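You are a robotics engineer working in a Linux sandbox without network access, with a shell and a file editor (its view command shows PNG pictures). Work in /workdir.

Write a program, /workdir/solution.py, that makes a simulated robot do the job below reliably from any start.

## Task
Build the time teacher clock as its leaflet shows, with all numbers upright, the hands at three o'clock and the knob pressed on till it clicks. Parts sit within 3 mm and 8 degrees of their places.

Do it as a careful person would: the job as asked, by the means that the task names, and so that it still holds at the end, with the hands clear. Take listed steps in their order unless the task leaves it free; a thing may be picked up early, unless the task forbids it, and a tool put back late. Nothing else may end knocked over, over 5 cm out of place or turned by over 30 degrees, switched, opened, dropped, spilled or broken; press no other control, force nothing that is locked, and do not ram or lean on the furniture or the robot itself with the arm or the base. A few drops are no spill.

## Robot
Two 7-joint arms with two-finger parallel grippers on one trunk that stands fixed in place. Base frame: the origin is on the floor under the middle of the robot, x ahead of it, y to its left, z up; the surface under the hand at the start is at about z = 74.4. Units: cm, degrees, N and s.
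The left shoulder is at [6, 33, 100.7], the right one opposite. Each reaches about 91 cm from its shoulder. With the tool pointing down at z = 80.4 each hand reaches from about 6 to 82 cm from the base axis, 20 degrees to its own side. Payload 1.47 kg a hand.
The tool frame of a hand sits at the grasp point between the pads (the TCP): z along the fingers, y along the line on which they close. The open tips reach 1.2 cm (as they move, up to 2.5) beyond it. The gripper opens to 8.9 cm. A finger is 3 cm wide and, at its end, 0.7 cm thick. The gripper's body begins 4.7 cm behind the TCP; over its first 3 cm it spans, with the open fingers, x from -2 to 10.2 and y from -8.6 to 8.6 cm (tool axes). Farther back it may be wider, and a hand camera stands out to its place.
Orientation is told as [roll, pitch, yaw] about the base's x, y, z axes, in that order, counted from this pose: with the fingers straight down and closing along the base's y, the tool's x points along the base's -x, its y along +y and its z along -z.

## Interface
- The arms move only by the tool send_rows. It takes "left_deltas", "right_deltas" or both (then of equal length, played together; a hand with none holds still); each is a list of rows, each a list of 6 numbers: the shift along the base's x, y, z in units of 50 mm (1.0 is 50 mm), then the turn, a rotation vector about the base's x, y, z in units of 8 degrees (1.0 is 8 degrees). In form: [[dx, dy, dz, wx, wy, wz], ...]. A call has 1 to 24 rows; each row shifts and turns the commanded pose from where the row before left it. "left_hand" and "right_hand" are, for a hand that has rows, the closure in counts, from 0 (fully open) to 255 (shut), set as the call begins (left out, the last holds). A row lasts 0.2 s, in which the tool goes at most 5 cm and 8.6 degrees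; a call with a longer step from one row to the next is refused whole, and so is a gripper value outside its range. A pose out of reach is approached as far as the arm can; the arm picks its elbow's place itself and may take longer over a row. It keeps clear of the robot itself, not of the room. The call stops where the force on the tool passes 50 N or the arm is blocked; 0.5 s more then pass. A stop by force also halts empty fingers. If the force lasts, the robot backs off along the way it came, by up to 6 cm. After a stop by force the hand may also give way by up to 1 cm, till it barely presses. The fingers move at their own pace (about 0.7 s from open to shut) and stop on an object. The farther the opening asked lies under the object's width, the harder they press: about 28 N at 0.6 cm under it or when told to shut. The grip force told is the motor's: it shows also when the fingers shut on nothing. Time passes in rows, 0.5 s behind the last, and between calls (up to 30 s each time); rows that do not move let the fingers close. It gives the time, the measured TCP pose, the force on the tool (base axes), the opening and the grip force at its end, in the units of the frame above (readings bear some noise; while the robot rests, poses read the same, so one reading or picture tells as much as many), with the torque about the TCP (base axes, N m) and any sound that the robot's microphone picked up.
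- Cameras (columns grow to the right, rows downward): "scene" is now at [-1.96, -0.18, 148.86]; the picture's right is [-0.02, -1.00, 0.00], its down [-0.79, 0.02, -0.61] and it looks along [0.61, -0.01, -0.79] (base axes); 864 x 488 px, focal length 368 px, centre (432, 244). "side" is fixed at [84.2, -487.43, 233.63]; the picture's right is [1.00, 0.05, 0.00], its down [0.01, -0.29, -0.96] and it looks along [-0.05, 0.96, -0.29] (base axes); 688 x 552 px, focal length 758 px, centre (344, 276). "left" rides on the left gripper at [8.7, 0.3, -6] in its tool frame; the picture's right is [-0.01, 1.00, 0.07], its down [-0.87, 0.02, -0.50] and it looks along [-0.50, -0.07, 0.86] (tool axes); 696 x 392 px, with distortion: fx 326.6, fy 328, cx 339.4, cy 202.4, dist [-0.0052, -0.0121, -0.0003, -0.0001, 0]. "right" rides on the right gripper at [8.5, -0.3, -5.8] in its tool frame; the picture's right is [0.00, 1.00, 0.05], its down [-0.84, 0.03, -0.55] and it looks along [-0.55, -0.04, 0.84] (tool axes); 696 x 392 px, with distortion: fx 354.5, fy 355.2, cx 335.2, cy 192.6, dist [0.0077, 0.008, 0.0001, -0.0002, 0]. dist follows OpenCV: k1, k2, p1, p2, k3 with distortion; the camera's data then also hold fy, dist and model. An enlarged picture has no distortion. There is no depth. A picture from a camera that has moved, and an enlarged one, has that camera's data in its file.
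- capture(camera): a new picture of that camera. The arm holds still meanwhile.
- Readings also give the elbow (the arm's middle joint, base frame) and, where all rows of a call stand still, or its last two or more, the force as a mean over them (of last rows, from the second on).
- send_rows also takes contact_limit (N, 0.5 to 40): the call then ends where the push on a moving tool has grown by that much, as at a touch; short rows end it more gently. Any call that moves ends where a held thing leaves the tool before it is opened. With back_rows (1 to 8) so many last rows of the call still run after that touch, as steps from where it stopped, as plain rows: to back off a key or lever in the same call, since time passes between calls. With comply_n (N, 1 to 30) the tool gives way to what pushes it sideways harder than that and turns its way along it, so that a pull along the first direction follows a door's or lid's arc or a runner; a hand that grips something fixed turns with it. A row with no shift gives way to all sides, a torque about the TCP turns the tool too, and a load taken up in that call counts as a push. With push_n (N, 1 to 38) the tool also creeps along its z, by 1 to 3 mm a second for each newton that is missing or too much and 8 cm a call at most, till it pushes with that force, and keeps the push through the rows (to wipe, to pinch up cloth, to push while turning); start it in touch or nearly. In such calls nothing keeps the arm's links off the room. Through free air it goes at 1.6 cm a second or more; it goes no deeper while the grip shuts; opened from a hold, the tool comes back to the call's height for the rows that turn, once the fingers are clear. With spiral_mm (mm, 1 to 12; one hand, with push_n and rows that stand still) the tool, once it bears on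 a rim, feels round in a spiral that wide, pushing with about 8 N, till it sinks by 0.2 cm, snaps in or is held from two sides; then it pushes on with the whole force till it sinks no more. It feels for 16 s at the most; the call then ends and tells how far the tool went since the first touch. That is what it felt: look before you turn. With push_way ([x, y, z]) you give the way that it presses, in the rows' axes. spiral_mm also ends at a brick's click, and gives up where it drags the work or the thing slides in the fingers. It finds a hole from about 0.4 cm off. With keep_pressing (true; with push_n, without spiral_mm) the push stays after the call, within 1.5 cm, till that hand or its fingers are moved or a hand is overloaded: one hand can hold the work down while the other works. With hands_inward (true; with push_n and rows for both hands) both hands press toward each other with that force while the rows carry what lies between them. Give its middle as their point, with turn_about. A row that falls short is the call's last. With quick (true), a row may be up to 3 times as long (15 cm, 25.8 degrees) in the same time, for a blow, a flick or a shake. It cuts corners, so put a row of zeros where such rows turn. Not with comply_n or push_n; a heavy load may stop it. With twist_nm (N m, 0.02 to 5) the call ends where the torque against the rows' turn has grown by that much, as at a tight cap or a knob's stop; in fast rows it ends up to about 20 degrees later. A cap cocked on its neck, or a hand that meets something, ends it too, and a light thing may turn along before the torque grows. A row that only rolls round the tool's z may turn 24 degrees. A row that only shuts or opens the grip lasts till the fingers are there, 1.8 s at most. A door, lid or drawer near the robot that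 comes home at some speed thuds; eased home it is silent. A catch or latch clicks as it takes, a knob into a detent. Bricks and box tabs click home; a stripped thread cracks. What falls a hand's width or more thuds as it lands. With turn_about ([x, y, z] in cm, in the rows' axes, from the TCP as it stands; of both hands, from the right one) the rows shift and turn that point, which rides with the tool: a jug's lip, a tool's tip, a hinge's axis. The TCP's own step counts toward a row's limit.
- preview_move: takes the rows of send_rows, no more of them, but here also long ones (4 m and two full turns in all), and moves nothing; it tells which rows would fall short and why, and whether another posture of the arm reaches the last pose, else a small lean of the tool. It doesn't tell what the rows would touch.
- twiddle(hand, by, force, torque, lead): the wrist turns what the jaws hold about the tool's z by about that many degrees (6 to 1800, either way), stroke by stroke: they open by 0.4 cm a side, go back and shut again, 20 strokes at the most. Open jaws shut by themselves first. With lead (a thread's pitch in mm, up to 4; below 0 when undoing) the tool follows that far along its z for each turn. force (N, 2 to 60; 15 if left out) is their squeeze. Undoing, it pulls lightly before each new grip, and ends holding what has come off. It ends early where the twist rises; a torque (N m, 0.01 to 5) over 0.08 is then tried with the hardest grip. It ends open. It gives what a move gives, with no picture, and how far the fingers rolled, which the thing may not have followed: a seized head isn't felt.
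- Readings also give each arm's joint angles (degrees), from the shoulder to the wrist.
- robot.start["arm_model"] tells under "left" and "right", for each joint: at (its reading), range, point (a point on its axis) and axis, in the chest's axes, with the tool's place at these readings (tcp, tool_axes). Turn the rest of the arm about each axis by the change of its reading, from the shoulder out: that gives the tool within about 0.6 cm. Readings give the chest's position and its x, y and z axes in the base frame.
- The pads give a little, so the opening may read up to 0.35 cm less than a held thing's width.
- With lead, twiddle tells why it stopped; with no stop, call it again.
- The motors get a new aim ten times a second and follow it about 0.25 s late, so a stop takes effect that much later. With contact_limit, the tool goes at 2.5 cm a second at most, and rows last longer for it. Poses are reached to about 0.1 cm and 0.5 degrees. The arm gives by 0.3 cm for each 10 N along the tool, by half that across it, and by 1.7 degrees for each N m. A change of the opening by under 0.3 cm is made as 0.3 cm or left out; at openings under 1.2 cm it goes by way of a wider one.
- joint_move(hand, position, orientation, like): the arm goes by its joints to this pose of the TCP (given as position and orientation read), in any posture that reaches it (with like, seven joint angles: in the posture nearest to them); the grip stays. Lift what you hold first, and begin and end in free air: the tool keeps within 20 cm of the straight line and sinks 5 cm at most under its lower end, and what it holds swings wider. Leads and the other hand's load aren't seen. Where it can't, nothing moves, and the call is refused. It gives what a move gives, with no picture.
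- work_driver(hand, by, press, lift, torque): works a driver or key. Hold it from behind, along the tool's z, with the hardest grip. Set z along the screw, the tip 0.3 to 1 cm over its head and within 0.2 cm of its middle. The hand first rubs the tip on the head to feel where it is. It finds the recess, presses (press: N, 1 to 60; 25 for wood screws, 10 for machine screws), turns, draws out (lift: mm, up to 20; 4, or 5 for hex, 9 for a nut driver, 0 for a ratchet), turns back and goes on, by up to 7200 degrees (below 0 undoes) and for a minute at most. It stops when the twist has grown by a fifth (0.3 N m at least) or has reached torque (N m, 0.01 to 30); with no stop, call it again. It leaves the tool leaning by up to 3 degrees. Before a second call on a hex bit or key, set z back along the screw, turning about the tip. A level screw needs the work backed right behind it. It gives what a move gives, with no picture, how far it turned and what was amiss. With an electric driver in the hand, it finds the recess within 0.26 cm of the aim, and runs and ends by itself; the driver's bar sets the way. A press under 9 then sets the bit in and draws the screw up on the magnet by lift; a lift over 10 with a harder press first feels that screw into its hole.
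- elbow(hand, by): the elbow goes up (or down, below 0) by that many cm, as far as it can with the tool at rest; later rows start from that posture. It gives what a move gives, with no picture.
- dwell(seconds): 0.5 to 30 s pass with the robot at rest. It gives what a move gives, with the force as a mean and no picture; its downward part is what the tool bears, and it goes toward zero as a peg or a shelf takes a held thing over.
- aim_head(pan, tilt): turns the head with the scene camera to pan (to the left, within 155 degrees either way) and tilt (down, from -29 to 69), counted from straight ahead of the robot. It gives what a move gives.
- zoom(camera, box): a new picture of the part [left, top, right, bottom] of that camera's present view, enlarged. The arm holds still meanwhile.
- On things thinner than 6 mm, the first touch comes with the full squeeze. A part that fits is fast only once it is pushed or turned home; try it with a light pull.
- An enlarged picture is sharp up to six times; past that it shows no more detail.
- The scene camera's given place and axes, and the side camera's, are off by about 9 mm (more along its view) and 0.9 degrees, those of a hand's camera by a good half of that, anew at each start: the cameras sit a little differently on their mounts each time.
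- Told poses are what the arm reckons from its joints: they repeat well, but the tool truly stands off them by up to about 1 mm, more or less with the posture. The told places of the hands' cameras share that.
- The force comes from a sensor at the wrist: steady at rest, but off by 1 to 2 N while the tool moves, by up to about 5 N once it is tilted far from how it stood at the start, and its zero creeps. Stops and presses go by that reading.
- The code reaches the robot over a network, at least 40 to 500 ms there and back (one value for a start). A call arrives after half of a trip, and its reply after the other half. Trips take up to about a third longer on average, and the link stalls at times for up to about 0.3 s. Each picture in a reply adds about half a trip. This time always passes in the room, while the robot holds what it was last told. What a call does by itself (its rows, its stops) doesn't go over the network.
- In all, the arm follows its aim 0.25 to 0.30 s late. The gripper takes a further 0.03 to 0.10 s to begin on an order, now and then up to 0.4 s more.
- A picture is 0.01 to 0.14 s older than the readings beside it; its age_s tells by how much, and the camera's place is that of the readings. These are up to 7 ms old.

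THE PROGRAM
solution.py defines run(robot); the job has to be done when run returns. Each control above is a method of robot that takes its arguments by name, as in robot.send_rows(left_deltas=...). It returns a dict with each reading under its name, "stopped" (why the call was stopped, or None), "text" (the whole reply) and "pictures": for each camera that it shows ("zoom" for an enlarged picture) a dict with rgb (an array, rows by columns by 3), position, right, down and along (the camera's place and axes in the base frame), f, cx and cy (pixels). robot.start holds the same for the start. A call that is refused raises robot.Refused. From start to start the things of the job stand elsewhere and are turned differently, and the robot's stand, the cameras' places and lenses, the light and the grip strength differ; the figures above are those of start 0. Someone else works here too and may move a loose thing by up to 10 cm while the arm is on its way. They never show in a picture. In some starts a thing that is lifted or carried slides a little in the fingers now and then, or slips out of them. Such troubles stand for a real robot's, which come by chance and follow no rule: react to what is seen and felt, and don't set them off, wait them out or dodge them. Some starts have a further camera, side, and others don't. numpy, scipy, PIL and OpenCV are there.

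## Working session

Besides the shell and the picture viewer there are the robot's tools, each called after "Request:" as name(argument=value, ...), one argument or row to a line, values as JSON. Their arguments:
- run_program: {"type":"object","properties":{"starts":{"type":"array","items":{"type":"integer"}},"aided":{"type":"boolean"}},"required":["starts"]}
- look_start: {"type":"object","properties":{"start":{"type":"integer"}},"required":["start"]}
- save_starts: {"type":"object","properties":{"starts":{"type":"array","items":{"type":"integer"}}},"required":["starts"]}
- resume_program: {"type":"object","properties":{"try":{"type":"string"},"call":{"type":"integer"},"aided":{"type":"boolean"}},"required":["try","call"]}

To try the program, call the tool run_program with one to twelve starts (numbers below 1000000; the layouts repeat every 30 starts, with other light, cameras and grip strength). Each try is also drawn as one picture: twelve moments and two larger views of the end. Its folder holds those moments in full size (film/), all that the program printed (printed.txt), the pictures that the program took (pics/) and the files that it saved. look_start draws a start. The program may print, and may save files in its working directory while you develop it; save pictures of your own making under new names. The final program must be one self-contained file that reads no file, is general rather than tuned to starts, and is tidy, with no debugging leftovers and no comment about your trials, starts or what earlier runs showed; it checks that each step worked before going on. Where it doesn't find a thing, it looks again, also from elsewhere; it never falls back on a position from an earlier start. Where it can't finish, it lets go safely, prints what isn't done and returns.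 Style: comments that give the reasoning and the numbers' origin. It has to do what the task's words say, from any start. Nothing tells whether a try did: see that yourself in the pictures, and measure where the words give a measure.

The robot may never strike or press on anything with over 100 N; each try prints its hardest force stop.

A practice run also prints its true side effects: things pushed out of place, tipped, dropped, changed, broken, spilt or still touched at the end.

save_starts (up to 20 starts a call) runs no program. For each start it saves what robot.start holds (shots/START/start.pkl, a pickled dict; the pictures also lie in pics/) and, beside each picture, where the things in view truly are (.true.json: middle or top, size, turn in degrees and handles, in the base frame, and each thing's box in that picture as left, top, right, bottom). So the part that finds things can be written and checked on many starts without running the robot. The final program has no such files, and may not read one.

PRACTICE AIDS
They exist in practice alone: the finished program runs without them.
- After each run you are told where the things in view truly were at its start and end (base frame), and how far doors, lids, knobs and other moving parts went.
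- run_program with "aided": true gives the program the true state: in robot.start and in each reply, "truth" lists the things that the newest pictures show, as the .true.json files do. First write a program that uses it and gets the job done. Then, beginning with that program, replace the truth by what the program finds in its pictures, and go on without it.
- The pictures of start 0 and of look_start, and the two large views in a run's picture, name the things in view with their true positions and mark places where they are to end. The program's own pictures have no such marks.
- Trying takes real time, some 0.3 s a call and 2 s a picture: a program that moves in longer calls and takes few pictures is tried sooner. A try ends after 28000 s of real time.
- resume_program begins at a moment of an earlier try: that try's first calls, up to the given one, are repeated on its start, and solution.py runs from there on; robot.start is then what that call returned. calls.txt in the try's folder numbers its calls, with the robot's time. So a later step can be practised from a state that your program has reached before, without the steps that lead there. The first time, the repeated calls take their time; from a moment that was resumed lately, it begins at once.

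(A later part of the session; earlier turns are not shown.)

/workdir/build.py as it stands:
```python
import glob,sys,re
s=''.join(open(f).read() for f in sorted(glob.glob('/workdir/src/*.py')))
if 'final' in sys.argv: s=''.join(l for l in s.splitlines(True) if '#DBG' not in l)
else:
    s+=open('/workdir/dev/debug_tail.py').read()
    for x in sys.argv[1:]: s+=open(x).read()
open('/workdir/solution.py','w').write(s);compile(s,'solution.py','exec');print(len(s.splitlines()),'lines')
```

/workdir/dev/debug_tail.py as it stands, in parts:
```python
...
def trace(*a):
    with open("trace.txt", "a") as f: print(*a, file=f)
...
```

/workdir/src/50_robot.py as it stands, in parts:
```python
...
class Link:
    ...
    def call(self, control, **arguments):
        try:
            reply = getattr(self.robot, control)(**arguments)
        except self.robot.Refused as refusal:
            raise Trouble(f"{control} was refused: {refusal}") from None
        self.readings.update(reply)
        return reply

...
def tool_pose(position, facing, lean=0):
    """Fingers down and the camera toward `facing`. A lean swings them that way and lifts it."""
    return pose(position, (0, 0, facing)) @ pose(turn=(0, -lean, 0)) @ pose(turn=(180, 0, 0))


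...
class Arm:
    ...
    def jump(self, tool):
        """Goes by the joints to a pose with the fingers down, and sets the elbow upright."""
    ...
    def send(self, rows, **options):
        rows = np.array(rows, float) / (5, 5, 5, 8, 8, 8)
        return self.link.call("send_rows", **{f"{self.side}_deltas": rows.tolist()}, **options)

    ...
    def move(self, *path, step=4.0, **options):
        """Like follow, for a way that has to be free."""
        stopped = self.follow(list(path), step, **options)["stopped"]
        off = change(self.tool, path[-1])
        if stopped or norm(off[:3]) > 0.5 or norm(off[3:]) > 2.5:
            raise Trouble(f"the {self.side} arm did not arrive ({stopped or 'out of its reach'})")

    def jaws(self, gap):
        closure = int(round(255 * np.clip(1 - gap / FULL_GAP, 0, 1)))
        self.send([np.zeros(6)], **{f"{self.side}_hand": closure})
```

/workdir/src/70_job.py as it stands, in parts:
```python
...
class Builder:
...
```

Request:
run_program(
  starts=[0],
)

```text
start 0: the program ran to its end; ended at 37 s after 19 calls; force stops 0; side effects: none; picture: runs/008_start0/film.png
truly, at the start (base frame, cm): wooden clock face middle [61.7, -8.5, 77.0], turned 80.0 degrees; number one block middle [68.3, 6.2, 75.5], turned 156.0 degrees; number two block middle [68.6, 30.4, 75.5], turned -70.0 degrees; number three block middle [70.1, -28.7, 75.5], turned -147.0 degrees; number four block middle [63.9, -34.4, 75.5], turned -98.0 degrees; number five block middle [75.8, 22.0, 75.5], turned 53.0 degrees; number six block middle [78.4, -38.3, 75.5], turned 176.0 degrees; number seven block middle [60.6, -25.8, 75.5], turned 104.0 degrees; number eight block middle [76.5, 8.4, 75.5], turned -48.0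 degrees; number nine block middle [35.8, 18.0, 75.5], turned 19.0 degrees; number ten block middle [48.3, -29.3, 75.5], turned 160.0 degrees; number eleven block middle [78.2, -28.5, 75.5], turned 38.0 degrees; number twelve block middle [61.4, 30.2, 75.5], turned -6.0 degrees; short clock hand middle [59.2, -43.2, 74.9], turned 71.0 degrees; long clock hand middle [65.2, 16.9, 74.9], turned -104.0 degrees; centre knob middle [55.3, 6.1, 75.4], turned 26.0 degrees
truly, at the end (base frame, cm): wooden clock face middle [61.7, -8.5, 77.0], turned 80.0 degrees; number one block middle [68.3, 6.2, 75.5], turned 156.0 degrees; number two block middle [68.6, 30.4, 75.5], turned -70.0 degrees; number three block middle [70.1, -28.7, 75.5], turned -147.0 degrees; number four block middle [63.9, -34.4, 75.5], turned -98.0 degrees; number five block middle [75.8, 22.0, 75.5], turned 53.0 degrees; number six block middle [78.4, -38.3, 75.5], turned 176.0 degrees; number seven block middle [60.6, -25.8, 75.5], turned 104.0 degrees; number eight block middle [76.5, 8.4, 75.5], turned -48.0 degrees; number nine block middle [35.8, 18.0, 75.5], turned 19.0 degrees; number ten block middle [48.3, -29.3, 75.5], turned 160.0 degrees; number eleven block middle [78.2, -28.5, 75.5], turned 38.0 degrees; number twelve block middle [61.4, 30.2, 75.5], turned -6.0 degrees; short clock hand middle [59.2, -43.2, 74.9], turned 71.0 degrees; long clock hand middle [65.2, 16.9, 74.9], turned -104.0 degrees; centre knob middle [55.3, 6.1, 75.4], turned 26.0 degrees
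Not finished: the left arm did not arrive (stopped in row 7 (left hand): the arm was blocked; the commanded pose is now the measured one)
cpu 3 calls 19
```

```bash
cd /workdir && cut -c1-260 runs/008_start0/trace.txt; ls runs/008_start0/film
```

```text
      # 1 join l 0 {} t 2.4 [36.08, 32.96, 121.72] [0.0, 0.0, 30.0] q [  23  -27  -14  100   -7  107 -142] el [ -2  38 129] F [-0.4, 0.0, 0.2] gap 8.88 0.1 
      # 2 join r 0 {} t 4.6 [35.93, -32.98, 121.67] [0.0, -0.1, -30.0] q [  23  -28  -14  100   -7  107 -142] el [ -2 -38 129] F [-0.3, 0.3, 0.3] gap 8.88 0.0 
      # 3 aim_head 
      # 4 capture scene
      # 5 zoom scene
      # 6 send l 17 {} t 12.2 [60.66, -7.7, 89.43] [0.1, -5.0, -7.0] q [  36   43    2   68   -4   65 -148] el [ 25  19 118] F [0.0, 0.3, 0.3] gap 8.88 0.1 
   off [ 0.   -0.06 -0.04  0.1  -0.01 -0.12]
      # 7 zoom left
 cal -149 -5 None
      # 8 send l 12 {} t 16.2 [60.46, -0.82, 89.14] [0.0, 35.2, 53.2] q [  18   47    5   66   31   80 -115] el [ 30  25 117] F [1.4, -0.3, -1.9] gap 8.88 0.0 
   off [-0.05  0.07 -0.01 -0.16  0.12  0.07]
      # 9 zoom left
 cal -108 35 60
      # 10 send l 9 {} t 19.0 [56.29, -10.77, 89.49] [-0.3, -5.1, 83.1] q [ 49  48 -12  58   5  77 -57] el [ 23  15 116] F [-0.1, -0.1, 0.3] gap 8.88 0.1 
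   off [-0.05 -0.09  0.02  0.06 -0.31 -0.05]
      # 11 zoom left
 cal -54 -5 60
      # 12 send l 16 {} t 23.1 [54.84, -12.14, 89.23] [0.4, 34.9, 173.3] q [ 89  38 -48 105   7  22  41] el [ 10  12 122] F [-0.3, 0.8, 1.0] gap 8.88 0.0 
   off [ 0.14  0.05  0.08 -0.31  0.14 -0.06]
      # 13 zoom left
 cal 44 35 60
      # 14 send l 9 {} t 25.9 [63.08, -5.51, 89.45] [-0.2, -5.0, -157.1] q [ 44  60 -31  40  30  88  47] el [ 28  16 111] F [-0.2, 0.1, -0.3] gap 8.88 0.1 
   off [ 0.01 -0.01 -0.02  0.18  0.08 -0.25]
      # 15 zoom left
 cal 56 -5 60
      # 16 send l 11 {} t 29.1 [59.49, -6.75, 90.21] [0.1, 15.1, -96.7] q [ 56  63 -45  39  25  93 113] el [ 24  12 111] F [-0.8, 0.4, 0.7] gap 8.88 0.0 
   off [ 0.03  0.02 -0.01  0.09 -0.11  0.15]
      # 17 zoom left
 cal 125 15 60
 calibrated left [ 0.61   0.14   0.013  0.479 -0.122 -0.27   0.093 -0.581 -0.082  0.199] 0.19
 face [61.756 -8.537 76.477] 79.59
      # 18 send l 24 {} t 34.9 [42.4, 22.11, 113.03] [0.1, 4.1, 93.4] q [ 88 -37 -49 108 -25  94 -45] el [ 10  48 126] F [-0.2, 0.7, -0.4] gap 8.88 0.2 
      # 19 send l 11 {} t 37.2 [38.7, 26.99, 117.81] [-0.2, 0.9, 59.4] q [ 91 -46 -43 102 -31 111 -74] el [ 10  51 124] F [-0.4, -0.6, 0.2] gap 8.88 0.1 ['the left forearm leant on something, up to 81 N', 'hardest press of base, trunk or arm so far: 78 N', 'st
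   off [ 2.7  -6.02 -3.89 -0.78  0.5  29.4 ]
00_0s.png
01_6s.png
02_6s.png
03_6s.png
04_12s.png
05_12s.png
06_19s.png
07_19s.png
08_26s.png
09_35s.png
10_35s.png
11_37s.png
```

```bash
cd /workdir && cat > dev/x1.py <<'E'
def _run(robot):
    b=Builder(robot);L,R=b.arms
    L.jump(L.rest)
    A=R
    T=tool_pose((55,-20,88),15-140);A.jump(T)
    trace('pure roll fast');A.send([[0,0,0,0,0,20]]*12)
    trace('pure roll slow');A.send([[0,0,0,0,0,-7]]*24)
    trace('elbow');b.link.call('elbow',hand=A.side,by=10)
    T=tool_pose((55,-45,88),-14+90);A.jump(T)
    trace('co-rotating');A.move(tool_pose((50,12,88),46+90));A.move(tool_pose((35,-20,88),24+90));A.move(T)
    trace('fixed');A.move(tool_pose((50,12,88),-14+90));A.move(tool_pose((35,-20,88),-14+90));A.move(T)
    trace('turning');A.move(tool_pose((50,12,88),-90))
    trace('elbow');b.link.call('elbow',hand=A.side,by=10)
    trace('lean');A.move(tool_pose((55,5,88),40,35));A.move(tool_pose((55,0,88),140,25))
    trace('elbow');b.link.call('elbow',hand=A.side,by=10)
    A.jump(tool_pose((55,0,88),140))
    trace('zero rows')
    for i in range(3): A.send([[0]*6])
    T=tool_pose((55,0,82),140)
    trace('converge')
    for i in range(4): A.move(T)
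    trace('small');
    for i in range(4): A.send([[.05,0,0,0,0,0]])
    for i in range(4): A.send([[0,0,-.1,0,0,0]]*3,contact_limit=5)
    r=b.link.call('preview_move',right_deltas=[[2,0,0,0,0,0],[3,0,0,0,0,0],[-5,0,0,0,0,10],[0,0,0,0,0,10]]);trace(r)
    r=b.link.call('preview_move',right_deltas=[[2,0,0,0,0,0]]);trace(r)
E
python3 build.py dev/x1.py
```

```text
1410 lines
```

Request:
run_program(
  starts=[0],
  aided=true,
)

```text
start 0: the program ran to its end; ended at 72 s after 35 calls; force stops 0; side effects: none; picture: runs/009_start0/film.png
truly, at the start (base frame, cm): wooden clock face middle [61.7, -8.5, 77.0], turned 80.0 degrees; number one block middle [68.3, 6.2, 75.5], turned 156.0 degrees; number two block middle [68.6, 30.4, 75.5], turned -70.0 degrees; number three block middle [70.1, -28.7, 75.5], turned -147.0 degrees; number four block middle [63.9, -34.4, 75.5], turned -98.0 degrees; number five block middle [75.8, 22.0, 75.5], turned 53.0 degrees; number six block middle [78.4, -38.3, 75.5], turned 176.0 degrees; number seven block middle [60.6, -25.8, 75.5], turned 104.0 degrees; number eight block middle [76.5, 8.4, 75.5], turned -48.0 degrees; number nine block middle [35.8, 18.0, 75.5], turned 19.0 degrees; number ten block middle [48.3, -29.3, 75.5], turned 160.0 degrees; number eleven block middle [78.2, -28.5, 75.5], turned 38.0 degrees; number twelve block middle [61.4, 30.2, 75.5], turned -6.0 degrees; short clock hand middle [59.2, -43.2, 74.9], turned 71.0 degrees; long clock hand middle [65.2, 16.9, 74.9], turned -104.0 degrees; centre knob middle [55.3, 6.1, 75.4], turned 26.0 degrees
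truly, at the end (base frame, cm): wooden clock face middle [61.7, -8.5, 77.0], turned 80.0 degrees; number one block middle [68.3, 6.2, 75.5], turned 156.0 degrees; number two block middle [68.6, 30.4, 75.5], turned -70.0 degrees; number three block middle [70.1, -28.7, 75.5], turned -147.0 degrees; number four block middle [63.9, -34.4, 75.5], turned -98.0 degrees; number five block middle [75.8, 22.0, 75.5], turned 53.0 degrees; number six block middle [78.4, -38.3, 75.5], turned 176.0 degrees; number seven block middle [60.6, -25.8, 75.5], turned 104.0 degrees; number eight block middle [76.5, 8.4, 75.5], turned -48.0 degrees; number nine block middle [35.8, 18.0, 75.5], turned 19.0 degrees; number ten block middle [48.3, -29.3, 75.5], turned 160.0 degrees; number eleven block middle [78.2, -28.5, 75.5], turned 38.0 degrees; number twelve block middle [61.4, 30.2, 75.5], turned -6.0 degrees; long clock hand middle [65.2, 16.9, 74.9], turned -104.0 degrees; centre knob middle [55.3, 6.1, 75.4], turned 26.0 degrees; leaflet middle [92.8, -11.7, 87.7], turned -94.0 degrees
cpu 0 calls 35
```

```bash
cd /workdir && sed 's/ F \[[^]]*\] gap [0-9.]* [0-9.]*//' runs/009_start0/trace.txt | cut -c1-900
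```

```text
      # 1 join l 0 {} t 2.4 [36.12, 32.97, 121.7] [-0.1, 0.1, 30.0] q [  22  -27  -14  100   -6  107 -142] el [ -2  38 129] 
      # 2 join r 0 {} t 8.8 [55.03, -20.0, 88.0] [-0.1, 0.1, 55.0] q [ 27  13 -12 116   3  51 137] el [ 17 -29 128] 
pure roll fast
      # 3 send r 12 {} t 11.8 [54.99, -20.04, 88.03] [0.0, -0.2, -65.0] q [  3  13  13 116  -4  51 -97] el [ 18 -31 128] 
pure roll slow
      # 4 send r 24 {} t 17.2 [54.99, -19.95, 88.01] [-0.1, -0.3, 126.8] q [ 18  13  -4 116   1  51  67] el [ 17 -30 128] 
elbow
      # 5 elbo r 0 {'by': 10} t 18.2 [55.0, -19.99, 88.01] [-0.1, -0.3, 126.9] q [ 18  13  -4 116   1  51  67] el [ 17 -30 128] 
      # 6 join r 0 {} t 22.1 [54.99, -45.01, 87.95] [0.1, -0.1, -104.0] q [-24  12  11 117  -3  51 -88] el [ 17 -37 128] 
co-rotating
      # 7 send r 15 {} t 25.8 [50.0, 12.04, 87.93] [-0.1, 0.0, -43.9] q [ 23  40  32  81 -22  66 -78] el [ 25 -22 120] 
   off [ 0.    0.04 -0.07 -0.07  0.07  0.1 ]
      # 8 send r 9 {} t 28.4 [34.97, -20.01, 88.02] [-0.1, 0.1, -66.1] q [  -2  -25   26  154   14   50 -101] el [ -2 -30 129] 
   off [-0.03 -0.01  0.02  0.05  0.13 -0.1 ]
      # 9 send r 9 {} t 30.9 [55.15, -45.11, 88.01] [-0.1, 0.1, -103.8] q [-23  13  10 116  -2  51 -88] el [ 17 -37 128] 
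   off [ 0.15 -0.11  0.01  0.12  0.07  0.2 ]
fixed
      # 10 send r 15 {} t 34.5 [50.09, 12.08, 88.12] [0.1, -0.1, -104.1] q [ 28  38  25  80 -17  65 -21] el [ 24 -21 121] 
   off [ 0.09  0.08  0.12 -0.12 -0.07 -0.1 ]
      # 11 send r 9 {} t 37.1 [34.85, -19.97, 87.99] [0.1, 0.0, -104.1] q [  5 -24  20 155  11  49 -60] el [ -2 -32 129] 
   off [-0.15  0.03 -0.01 -0.02 -0.1  -0.1 ]
      # 12 send r 9 {} t 39.7 [55.0, -45.04, 87.99] [-0.1, 0.0, -104.1] q [-13  12   0 117   0  51 -90] el [ 17 -36 128] 
   off [ 0.   -0.04 -0.01  0.02  0.1  -0.1 ]
turning
      # 13 send r 23 {} t 45.0 [49.98, 12.02, 88.0] [-0.1, 0.1, 90.0] q [ 44  36   3  82  -2  63 137] el [ 21 -18 121] 
   off [-0.02  0.02  0.   -0.1  -0.1   0.  ]
elbow
      # 14 elbo r 0 {'by': 10} t 45.9 [49.9, 12.11, 88.0] [-0.1, 0.0, 90.2] q [ 44  36   3  82  -2  63 137] el [ 21 -18 122] 
lean
      # 15 send r 18 {} t 50.3 [55.01, 4.95, 87.99] [0.1, 34.8, -140.0] q [ 13  22  21 121 -34   5  24] el [ 21 -28 126] 
   off [ 0.01 -0.05 -0.01 -0.19  0.1  -0.06]
      # 16 send r 14 {} t 53.8 [55.01, 0.09, 88.0] [-0.1, 24.9, -40.2] q [-18  60  70  81 -31  77 -91] el [ 33 -36 114] 
   off [ 0.01  0.09  0.   -0.13 -0.02 -0.16]
elbow
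      # 17 elbo r 0 {'by': 10} t 55.5 [55.0, 0.08, 88.05] [0.1, 25.1, -39.8] q [  10   38   22   82   11   72 -116] el [ 27 -27 121] 
      # 18 join r 0 {} t 56.8 [55.03, -0.0, 88.0] [-0.2, 0.2, -39.8] q [  32   28    2   94   -1   59 -106] el [ 21 -23 124] 
zero rows
      # 19 send r 1 {} t 57.6 [55.01, -0.0, 88.01] [0.1, -0.1, -39.9] q [  33   28    2   94   -1   58 -106] el [ 21 -23 124] 
      # 20 send r 1 {} t 58.5 [55.01, -0.0, 88.0] [0.1, -0.1, -39.9] q [  32   28    2   94   -1   58 -106] el [ 21 -23 124] 
      # 21 send r 1 {} t 59.3 [55.01, -0.0, 88.01] [0.1, -0.1, -39.9] q [  32   28    2   94   -1   58 -106] el [ 21 -23 124] 
converge
      # 22 send r 2 {} t 60.5 [54.96, -0.01, 81.94] [0.0, -0.1, -39.9] q [  32   32    2   97   -2   50 -105] el [ 23 -22 123] 
   off [-0.04 -0.01 -0.06 -0.06 -0.08  0.1 ]
      # 23 send r 1 {} t 61.4 [55.03, -0.01, 82.02] [-0.3, 0.3, -40.5] q [  32   33    2   97   -1   51 -105] el [ 23 -22 122] 
   off [ 0.03 -0.01  0.02 -0.04  0.42 -0.5 ]
      # 24 send r 1 {} t 62.2 [55.05, 0.03, 82.06] [0.1, -0.1, -39.9] q [  32   32    2   97   -2   50 -105] el [ 23 -22 123] 
   off [ 0.05  0.03  0.06  0.01 -0.14  0.1 ]
      # 25 send r 1 {} t 63.0 [54.92, 0.03, 81.94] [0.1, -0.1, -39.9] q [  32   32    2   97   -2   50 -105] el [ 23 -22 123] 
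   off [-0.08  0.03 -0.06  0.01 -0.14  0.1 ]
small
      # 26 send r 1 {} t 63.9 [54.93, 0.02, 81.95] [0.1, -0.1, -39.9] q [  32   32    2   97   -2   50 -105] el [ 23 -22 123] 
      # 27 send r 1 {} t 64.8 [55.05, -0.0, 81.95] [0.1, -0.1, -39.9] q [  32   33    2   97   -2   50 -105] el [ 23 -22 123] 
      # 28 send r 1 {} t 65.6 [55.04, 0.01, 81.95] [0.1, -0.1, -39.9] q [  32   33    2   97   -2   50 -105] el [ 23 -22 123] 
      # 29 send r 1 {} t 66.5 [55.14, -0.01, 81.96] [0.1, -0.1, -39.9] q [  32   33    2   97   -2   50 -105] el [ 23 -22 122] 
      # 30 send r 3 {'contact_limit': 5} t 67.7 [55.15, 0.03, 81.62] [0.1, -0.1, -39.9] q [  32   33    2   97   -2   50 -105] el [ 23 -22 122] 
      # 31 send r 3 {'contact_limit': 5} t 69.0 [55.18, 0.01, 81.31] [0.0, -0.1, -39.9] q [  32   33    2   97   -2   50 -105] el [ 23 -22 122] 
      # 32 send r 3 {'contact_limit': 5} t 70.2 [55.16, 0.01, 81.09] [0.1, -0.1, -39.9] q [  32   34    2   97   -2   49 -105] el [ 23 -22 122] 
      # 33 send r 3 {'contact_limit': 5} t 71.5 [55.18, 0.01, 80.73] [0.1, -0.1, -39.9] q [  32   34    2   97   -2   49 -105] el [ 23 -22 122] 
      # 34 preview_move 
{'stopped': None, 'text': 'right hand would fall short: row 2, 3, 4 (row 2: the arm is stretched; short by 9.8 cm and 0.0 degrees; another posture of the arm reaches the last pose)', 'right hand would fall short': 'row 2, 3, 4 (row 2: the arm is stretched; short by 9.8 cm and 0.0 degrees; another posture of the arm reaches the last pose)', 'truth': [{'name': 'wooden clock face', 'centre': [61.7, -8.5, 77.0], 'size': [25.6, 25.6, 5.2], 'yaw': 80.0, 'tilt': 0, 'foot_top_z': [74.4, 79.6]}, {'name': 'number one block', 'centre': [68.3, 6.2, 75.5], 'size': [3.4, 2.9, 2.2], 'yaw': 156.0, 'tilt': 0, 'foot_top_z': [74.4, 76.6]}, {'name':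 'number two block', 'centre': [68.6, 30.4, 75.5], 'size': [2.7, 2.7, 2.2], 'yaw': -70.0, 'tilt': 0, 'foot_top_z': [74.4, 76.6]}, {'name': 'number three block', 'centre': [70.1, -28.7, 75.5], 'size': [3.3, 3.2, 2.2], 'yaw': -147.0, 'tilt': 0, 'foot_top_z': [74.4,
      # 35 preview_move 
{'stopped': None, 'text': 'every row is in reach', 'every row is in reach': '', 'truth': [{'name': 'wooden clock face', 'centre': [61.7, -8.5, 77.0], 'size': [25.6, 25.6, 5.2], 'yaw': 80.0, 'tilt': 0, 'foot_top_z': [74.4, 79.6]}, {'name': 'number one block', 'centre': [68.3, 6.2, 75.5], 'size': [3.4, 2.9, 2.2], 'yaw': 156.0, 'tilt': 0, 'foot_top_z': [74.4, 76.6]}, {'name': 'number two block', 'centre': [68.6, 30.4, 75.5], 'size': [2.7, 2.7, 2.2], 'yaw': -70.0, 'tilt': 0, 'foot_top_z': [74.4, 76.6]}, {'name': 'number three block', 'centre': [70.1, -28.7, 75.5], 'size': [3.3, 3.2, 2.2], 'yaw': -147.0, 'tilt': 0, 'foot_top_z': [74.4, 76.6]}, {'name': 'number four block', 'centre': [63.9, -34.4, 75.5], 'size': [3.6, 2.4, 2.2], 'yaw': -98.0, 'tilt': 0, 'foot_top_z': [74.4, 76.6]}, {'name': 'number five block', 'centre': [75.8, 22.0, 75.5], 'size': [3.2, 3.8, 2.2], 'yaw': 53.0, 'tilt': 0, 'foo
```

```bash
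cd /workdir && cat > dev/x1.py <<'E'
def _run(robot):
    b=Builder(robot);L,R=b.arms
    L.jump(L.rest)
    A=R;A.jaws(0)
    def J(tag,p,f=110):
        trace(tag)
        try: A.jump(tool_pose(p,f))
        except Trouble as e: pass
    J('above',(48.3,-36,86))
    for h in (3,2,1,.5): J(f'tips {h} over table',(48.3,-38,74.4+2.5+h))
    J('up',(48.3,-38,78.4))
    J('through block ten',(48.3,-23,78.4))
    J('up',(48.3,-23,84))
    for h in (2,1,.4): J(f'tips {h} over pin',(61.7,-8.5,79.6+2.5+h))
    J('up',(61.7,-8.5,86))
E
python3 build.py dev/x1.py
```

```text
1399 lines
```

Request:
run_program(
  starts=[0],
  aided=true,
)

```text
start 0: the program ran to its end; ended at 21 s after 14 calls; force stops 0; side effects: none; picture: runs/010_start0/film.png
truly, at the start (base frame, cm): wooden clock face middle [61.7, -8.5, 77.0], turned 80.0 degrees; number one block middle [68.3, 6.2, 75.5], turned 156.0 degrees; number two block middle [68.6, 30.4, 75.5], turned -70.0 degrees; number three block middle [70.1, -28.7, 75.5], turned -147.0 degrees; number four block middle [63.9, -34.4, 75.5], turned -98.0 degrees; number five block middle [75.8, 22.0, 75.5], turned 53.0 degrees; number six block middle [78.4, -38.3, 75.5], turned 176.0 degrees; number seven block middle [60.6, -25.8, 75.5], turned 104.0 degrees; number eight block middle [76.5, 8.4, 75.5], turned -48.0 degrees; number nine block middle [35.8, 18.0, 75.5], turned 19.0 degrees; number ten block middle [48.3, -29.3, 75.5], turned 160.0 degrees; number eleven block middle [78.2, -28.5, 75.5], turned 38.0 degrees; number twelve block middle [61.4, 30.2, 75.5], turned -6.0 degrees; short clock hand middle [59.2, -43.2, 74.9], turned 71.0 degrees; long clock hand middle [65.2, 16.9,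 74.9], turned -104.0 degrees; centre knob middle [55.3, 6.1, 75.4], turned 26.0 degrees
truly, at the end (base frame, cm): wooden clock face middle [61.7, -8.5, 77.0], turned 80.0 degrees; number one block middle [68.3, 6.2, 75.5], turned 156.0 degrees; number two block middle [68.6, 30.4, 75.5], turned -70.0 degrees; number three block middle [70.1, -28.7, 75.5], turned -147.0 degrees; number four block middle [63.9, -34.4, 75.5], turned -98.0 degrees; number five block middle [75.8, 22.0, 75.5], turned 53.0 degrees; number six block middle [78.4, -38.3, 75.5], turned 176.0 degrees; number seven block middle [60.6, -25.8, 75.5], turned 104.0 degrees; number eight block middle [76.5, 8.4, 75.5], turned -48.0 degrees; number nine block middle [35.8, 18.0, 75.5], turned 19.0 degrees; number ten block middle [46.5, -20.4, 75.5], turned -167.0 degrees; number eleven block middle [78.2, -28.5, 75.5], turned 38.0 degrees; number twelve block middle [61.4, 30.2, 75.5], turned -6.0 degrees; short clock hand middle [59.2, -43.2, 74.9], turned 71.0 degrees; long clock hand middle [65.2, 16.9, 74.9], turned -104.0 degrees; centre knob middle [55.3, 6.1, 75.4], turned 26.0 degrees
cpu 0 calls 14
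```

```bash
cd /workdir && sed 's/ F \[[^]]*\] gap [0-9.]* [0-9.]*//' runs/010_start0/trace.txt | cut -c1-500
```

```text
      # 1 join l 0 {} t 2.4 [36.08, 32.96, 121.72] [0.0, 0.0, 30.0] q [  23  -27  -14  100   -7  107 -142] el [ -2  38 129] 
      # 2 send r 1 {'right_hand': 255} t 4.1 [47.95, -27.28, 100.5] [0.1, 0.0, -0.2] q [  91  -36  -67  119  -34   79 -144] el [ 11 -49 126] 
above
      # 3 join r 0 {} t 6.8 [48.27, -36.0, 85.98] [0.1, 0.1, -69.9] q [   2    0   -6  136    0   44 -114] el [ 11 -33 130] 
tips 3 over table
      # 4 join r 0 {} t 8.2 [48.34, -37.99, 79.9] [-0.1, -0.2, -70.2] q [ -37   10   30  138   -9   34 -110] el [ 15 -37 129] 
tips 2 over table
      # 5 join r 0 {} t 9.2 [48.26, -38.02, 78.9] [-0.2, -0.2, -70.2] q [ -42   12   34  138  -14   33 -106] el [ 16 -38 128] 
tips 1 over table
      # 6 join r 0 {} t 10.1 [48.34, -38.0, 77.89] [-0.2, -0.2, -70.1] q [ -41   14   33  138  -16   31 -105] el [ 17 -38 128] 
tips 0.5 over table
      # 7 join r 0 {} t 11.0 [48.32, -38.0, 77.44] [-0.1, -0.2, -70.2] q [ -41   15   33  138  -17   31 -104] el [ 17 -39 128] 
up
      # 8 join r 0 {} t 11.9 [48.26, -37.98, 78.38] [-0.1, -0.2, -70.2] q [ -42   13   34  138  -14   32 -106] el [ 16 -38 128] 
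through block ten
      # 9 join r 0 {} t 14.0 [48.29, -23.07, 78.44] [-0.1, 0.0, -70.0] q [-25  16  38 136 -18  33 -84] el [ 18 -35 128] 
up
      # 10 join r 0 {} t 16.3 [48.31, -22.98, 83.88] [-0.2, 0.1, -69.9] q [ 10   5   4 134   0  41 -96] el [ 13 -31 130] 
tips 2 over pin
      # 11 join r 0 {} t 18.0 [61.73, -8.46, 84.06] [-0.1, -0.1, -69.9] q [ 22  34   2  91  -1  55 -86] el [ 25 -25 122] 
tips 1 over pin
      # 12 join r 0 {} t 18.9 [61.71, -8.48, 83.1] [0.0, 0.0, -69.9] q [ 22  35   2  91  -1  54 -86] el [ 25 -25 122] 
tips 0.4 over pin
      # 13 join r 0 {} t 19.7 [61.7, -8.5, 82.42] [-0.1, 0.0, -69.9] q [ 22  36   2  92  -1  53 -86] el [ 26 -25 122] 
up
      # 14 join r 0 {} t 20.7 [61.75, -8.47, 85.92] [0.0, 0.0, -69.9] q [ 22  33   2  90  -1  57 -86] el [ 25 -25 122] 
```

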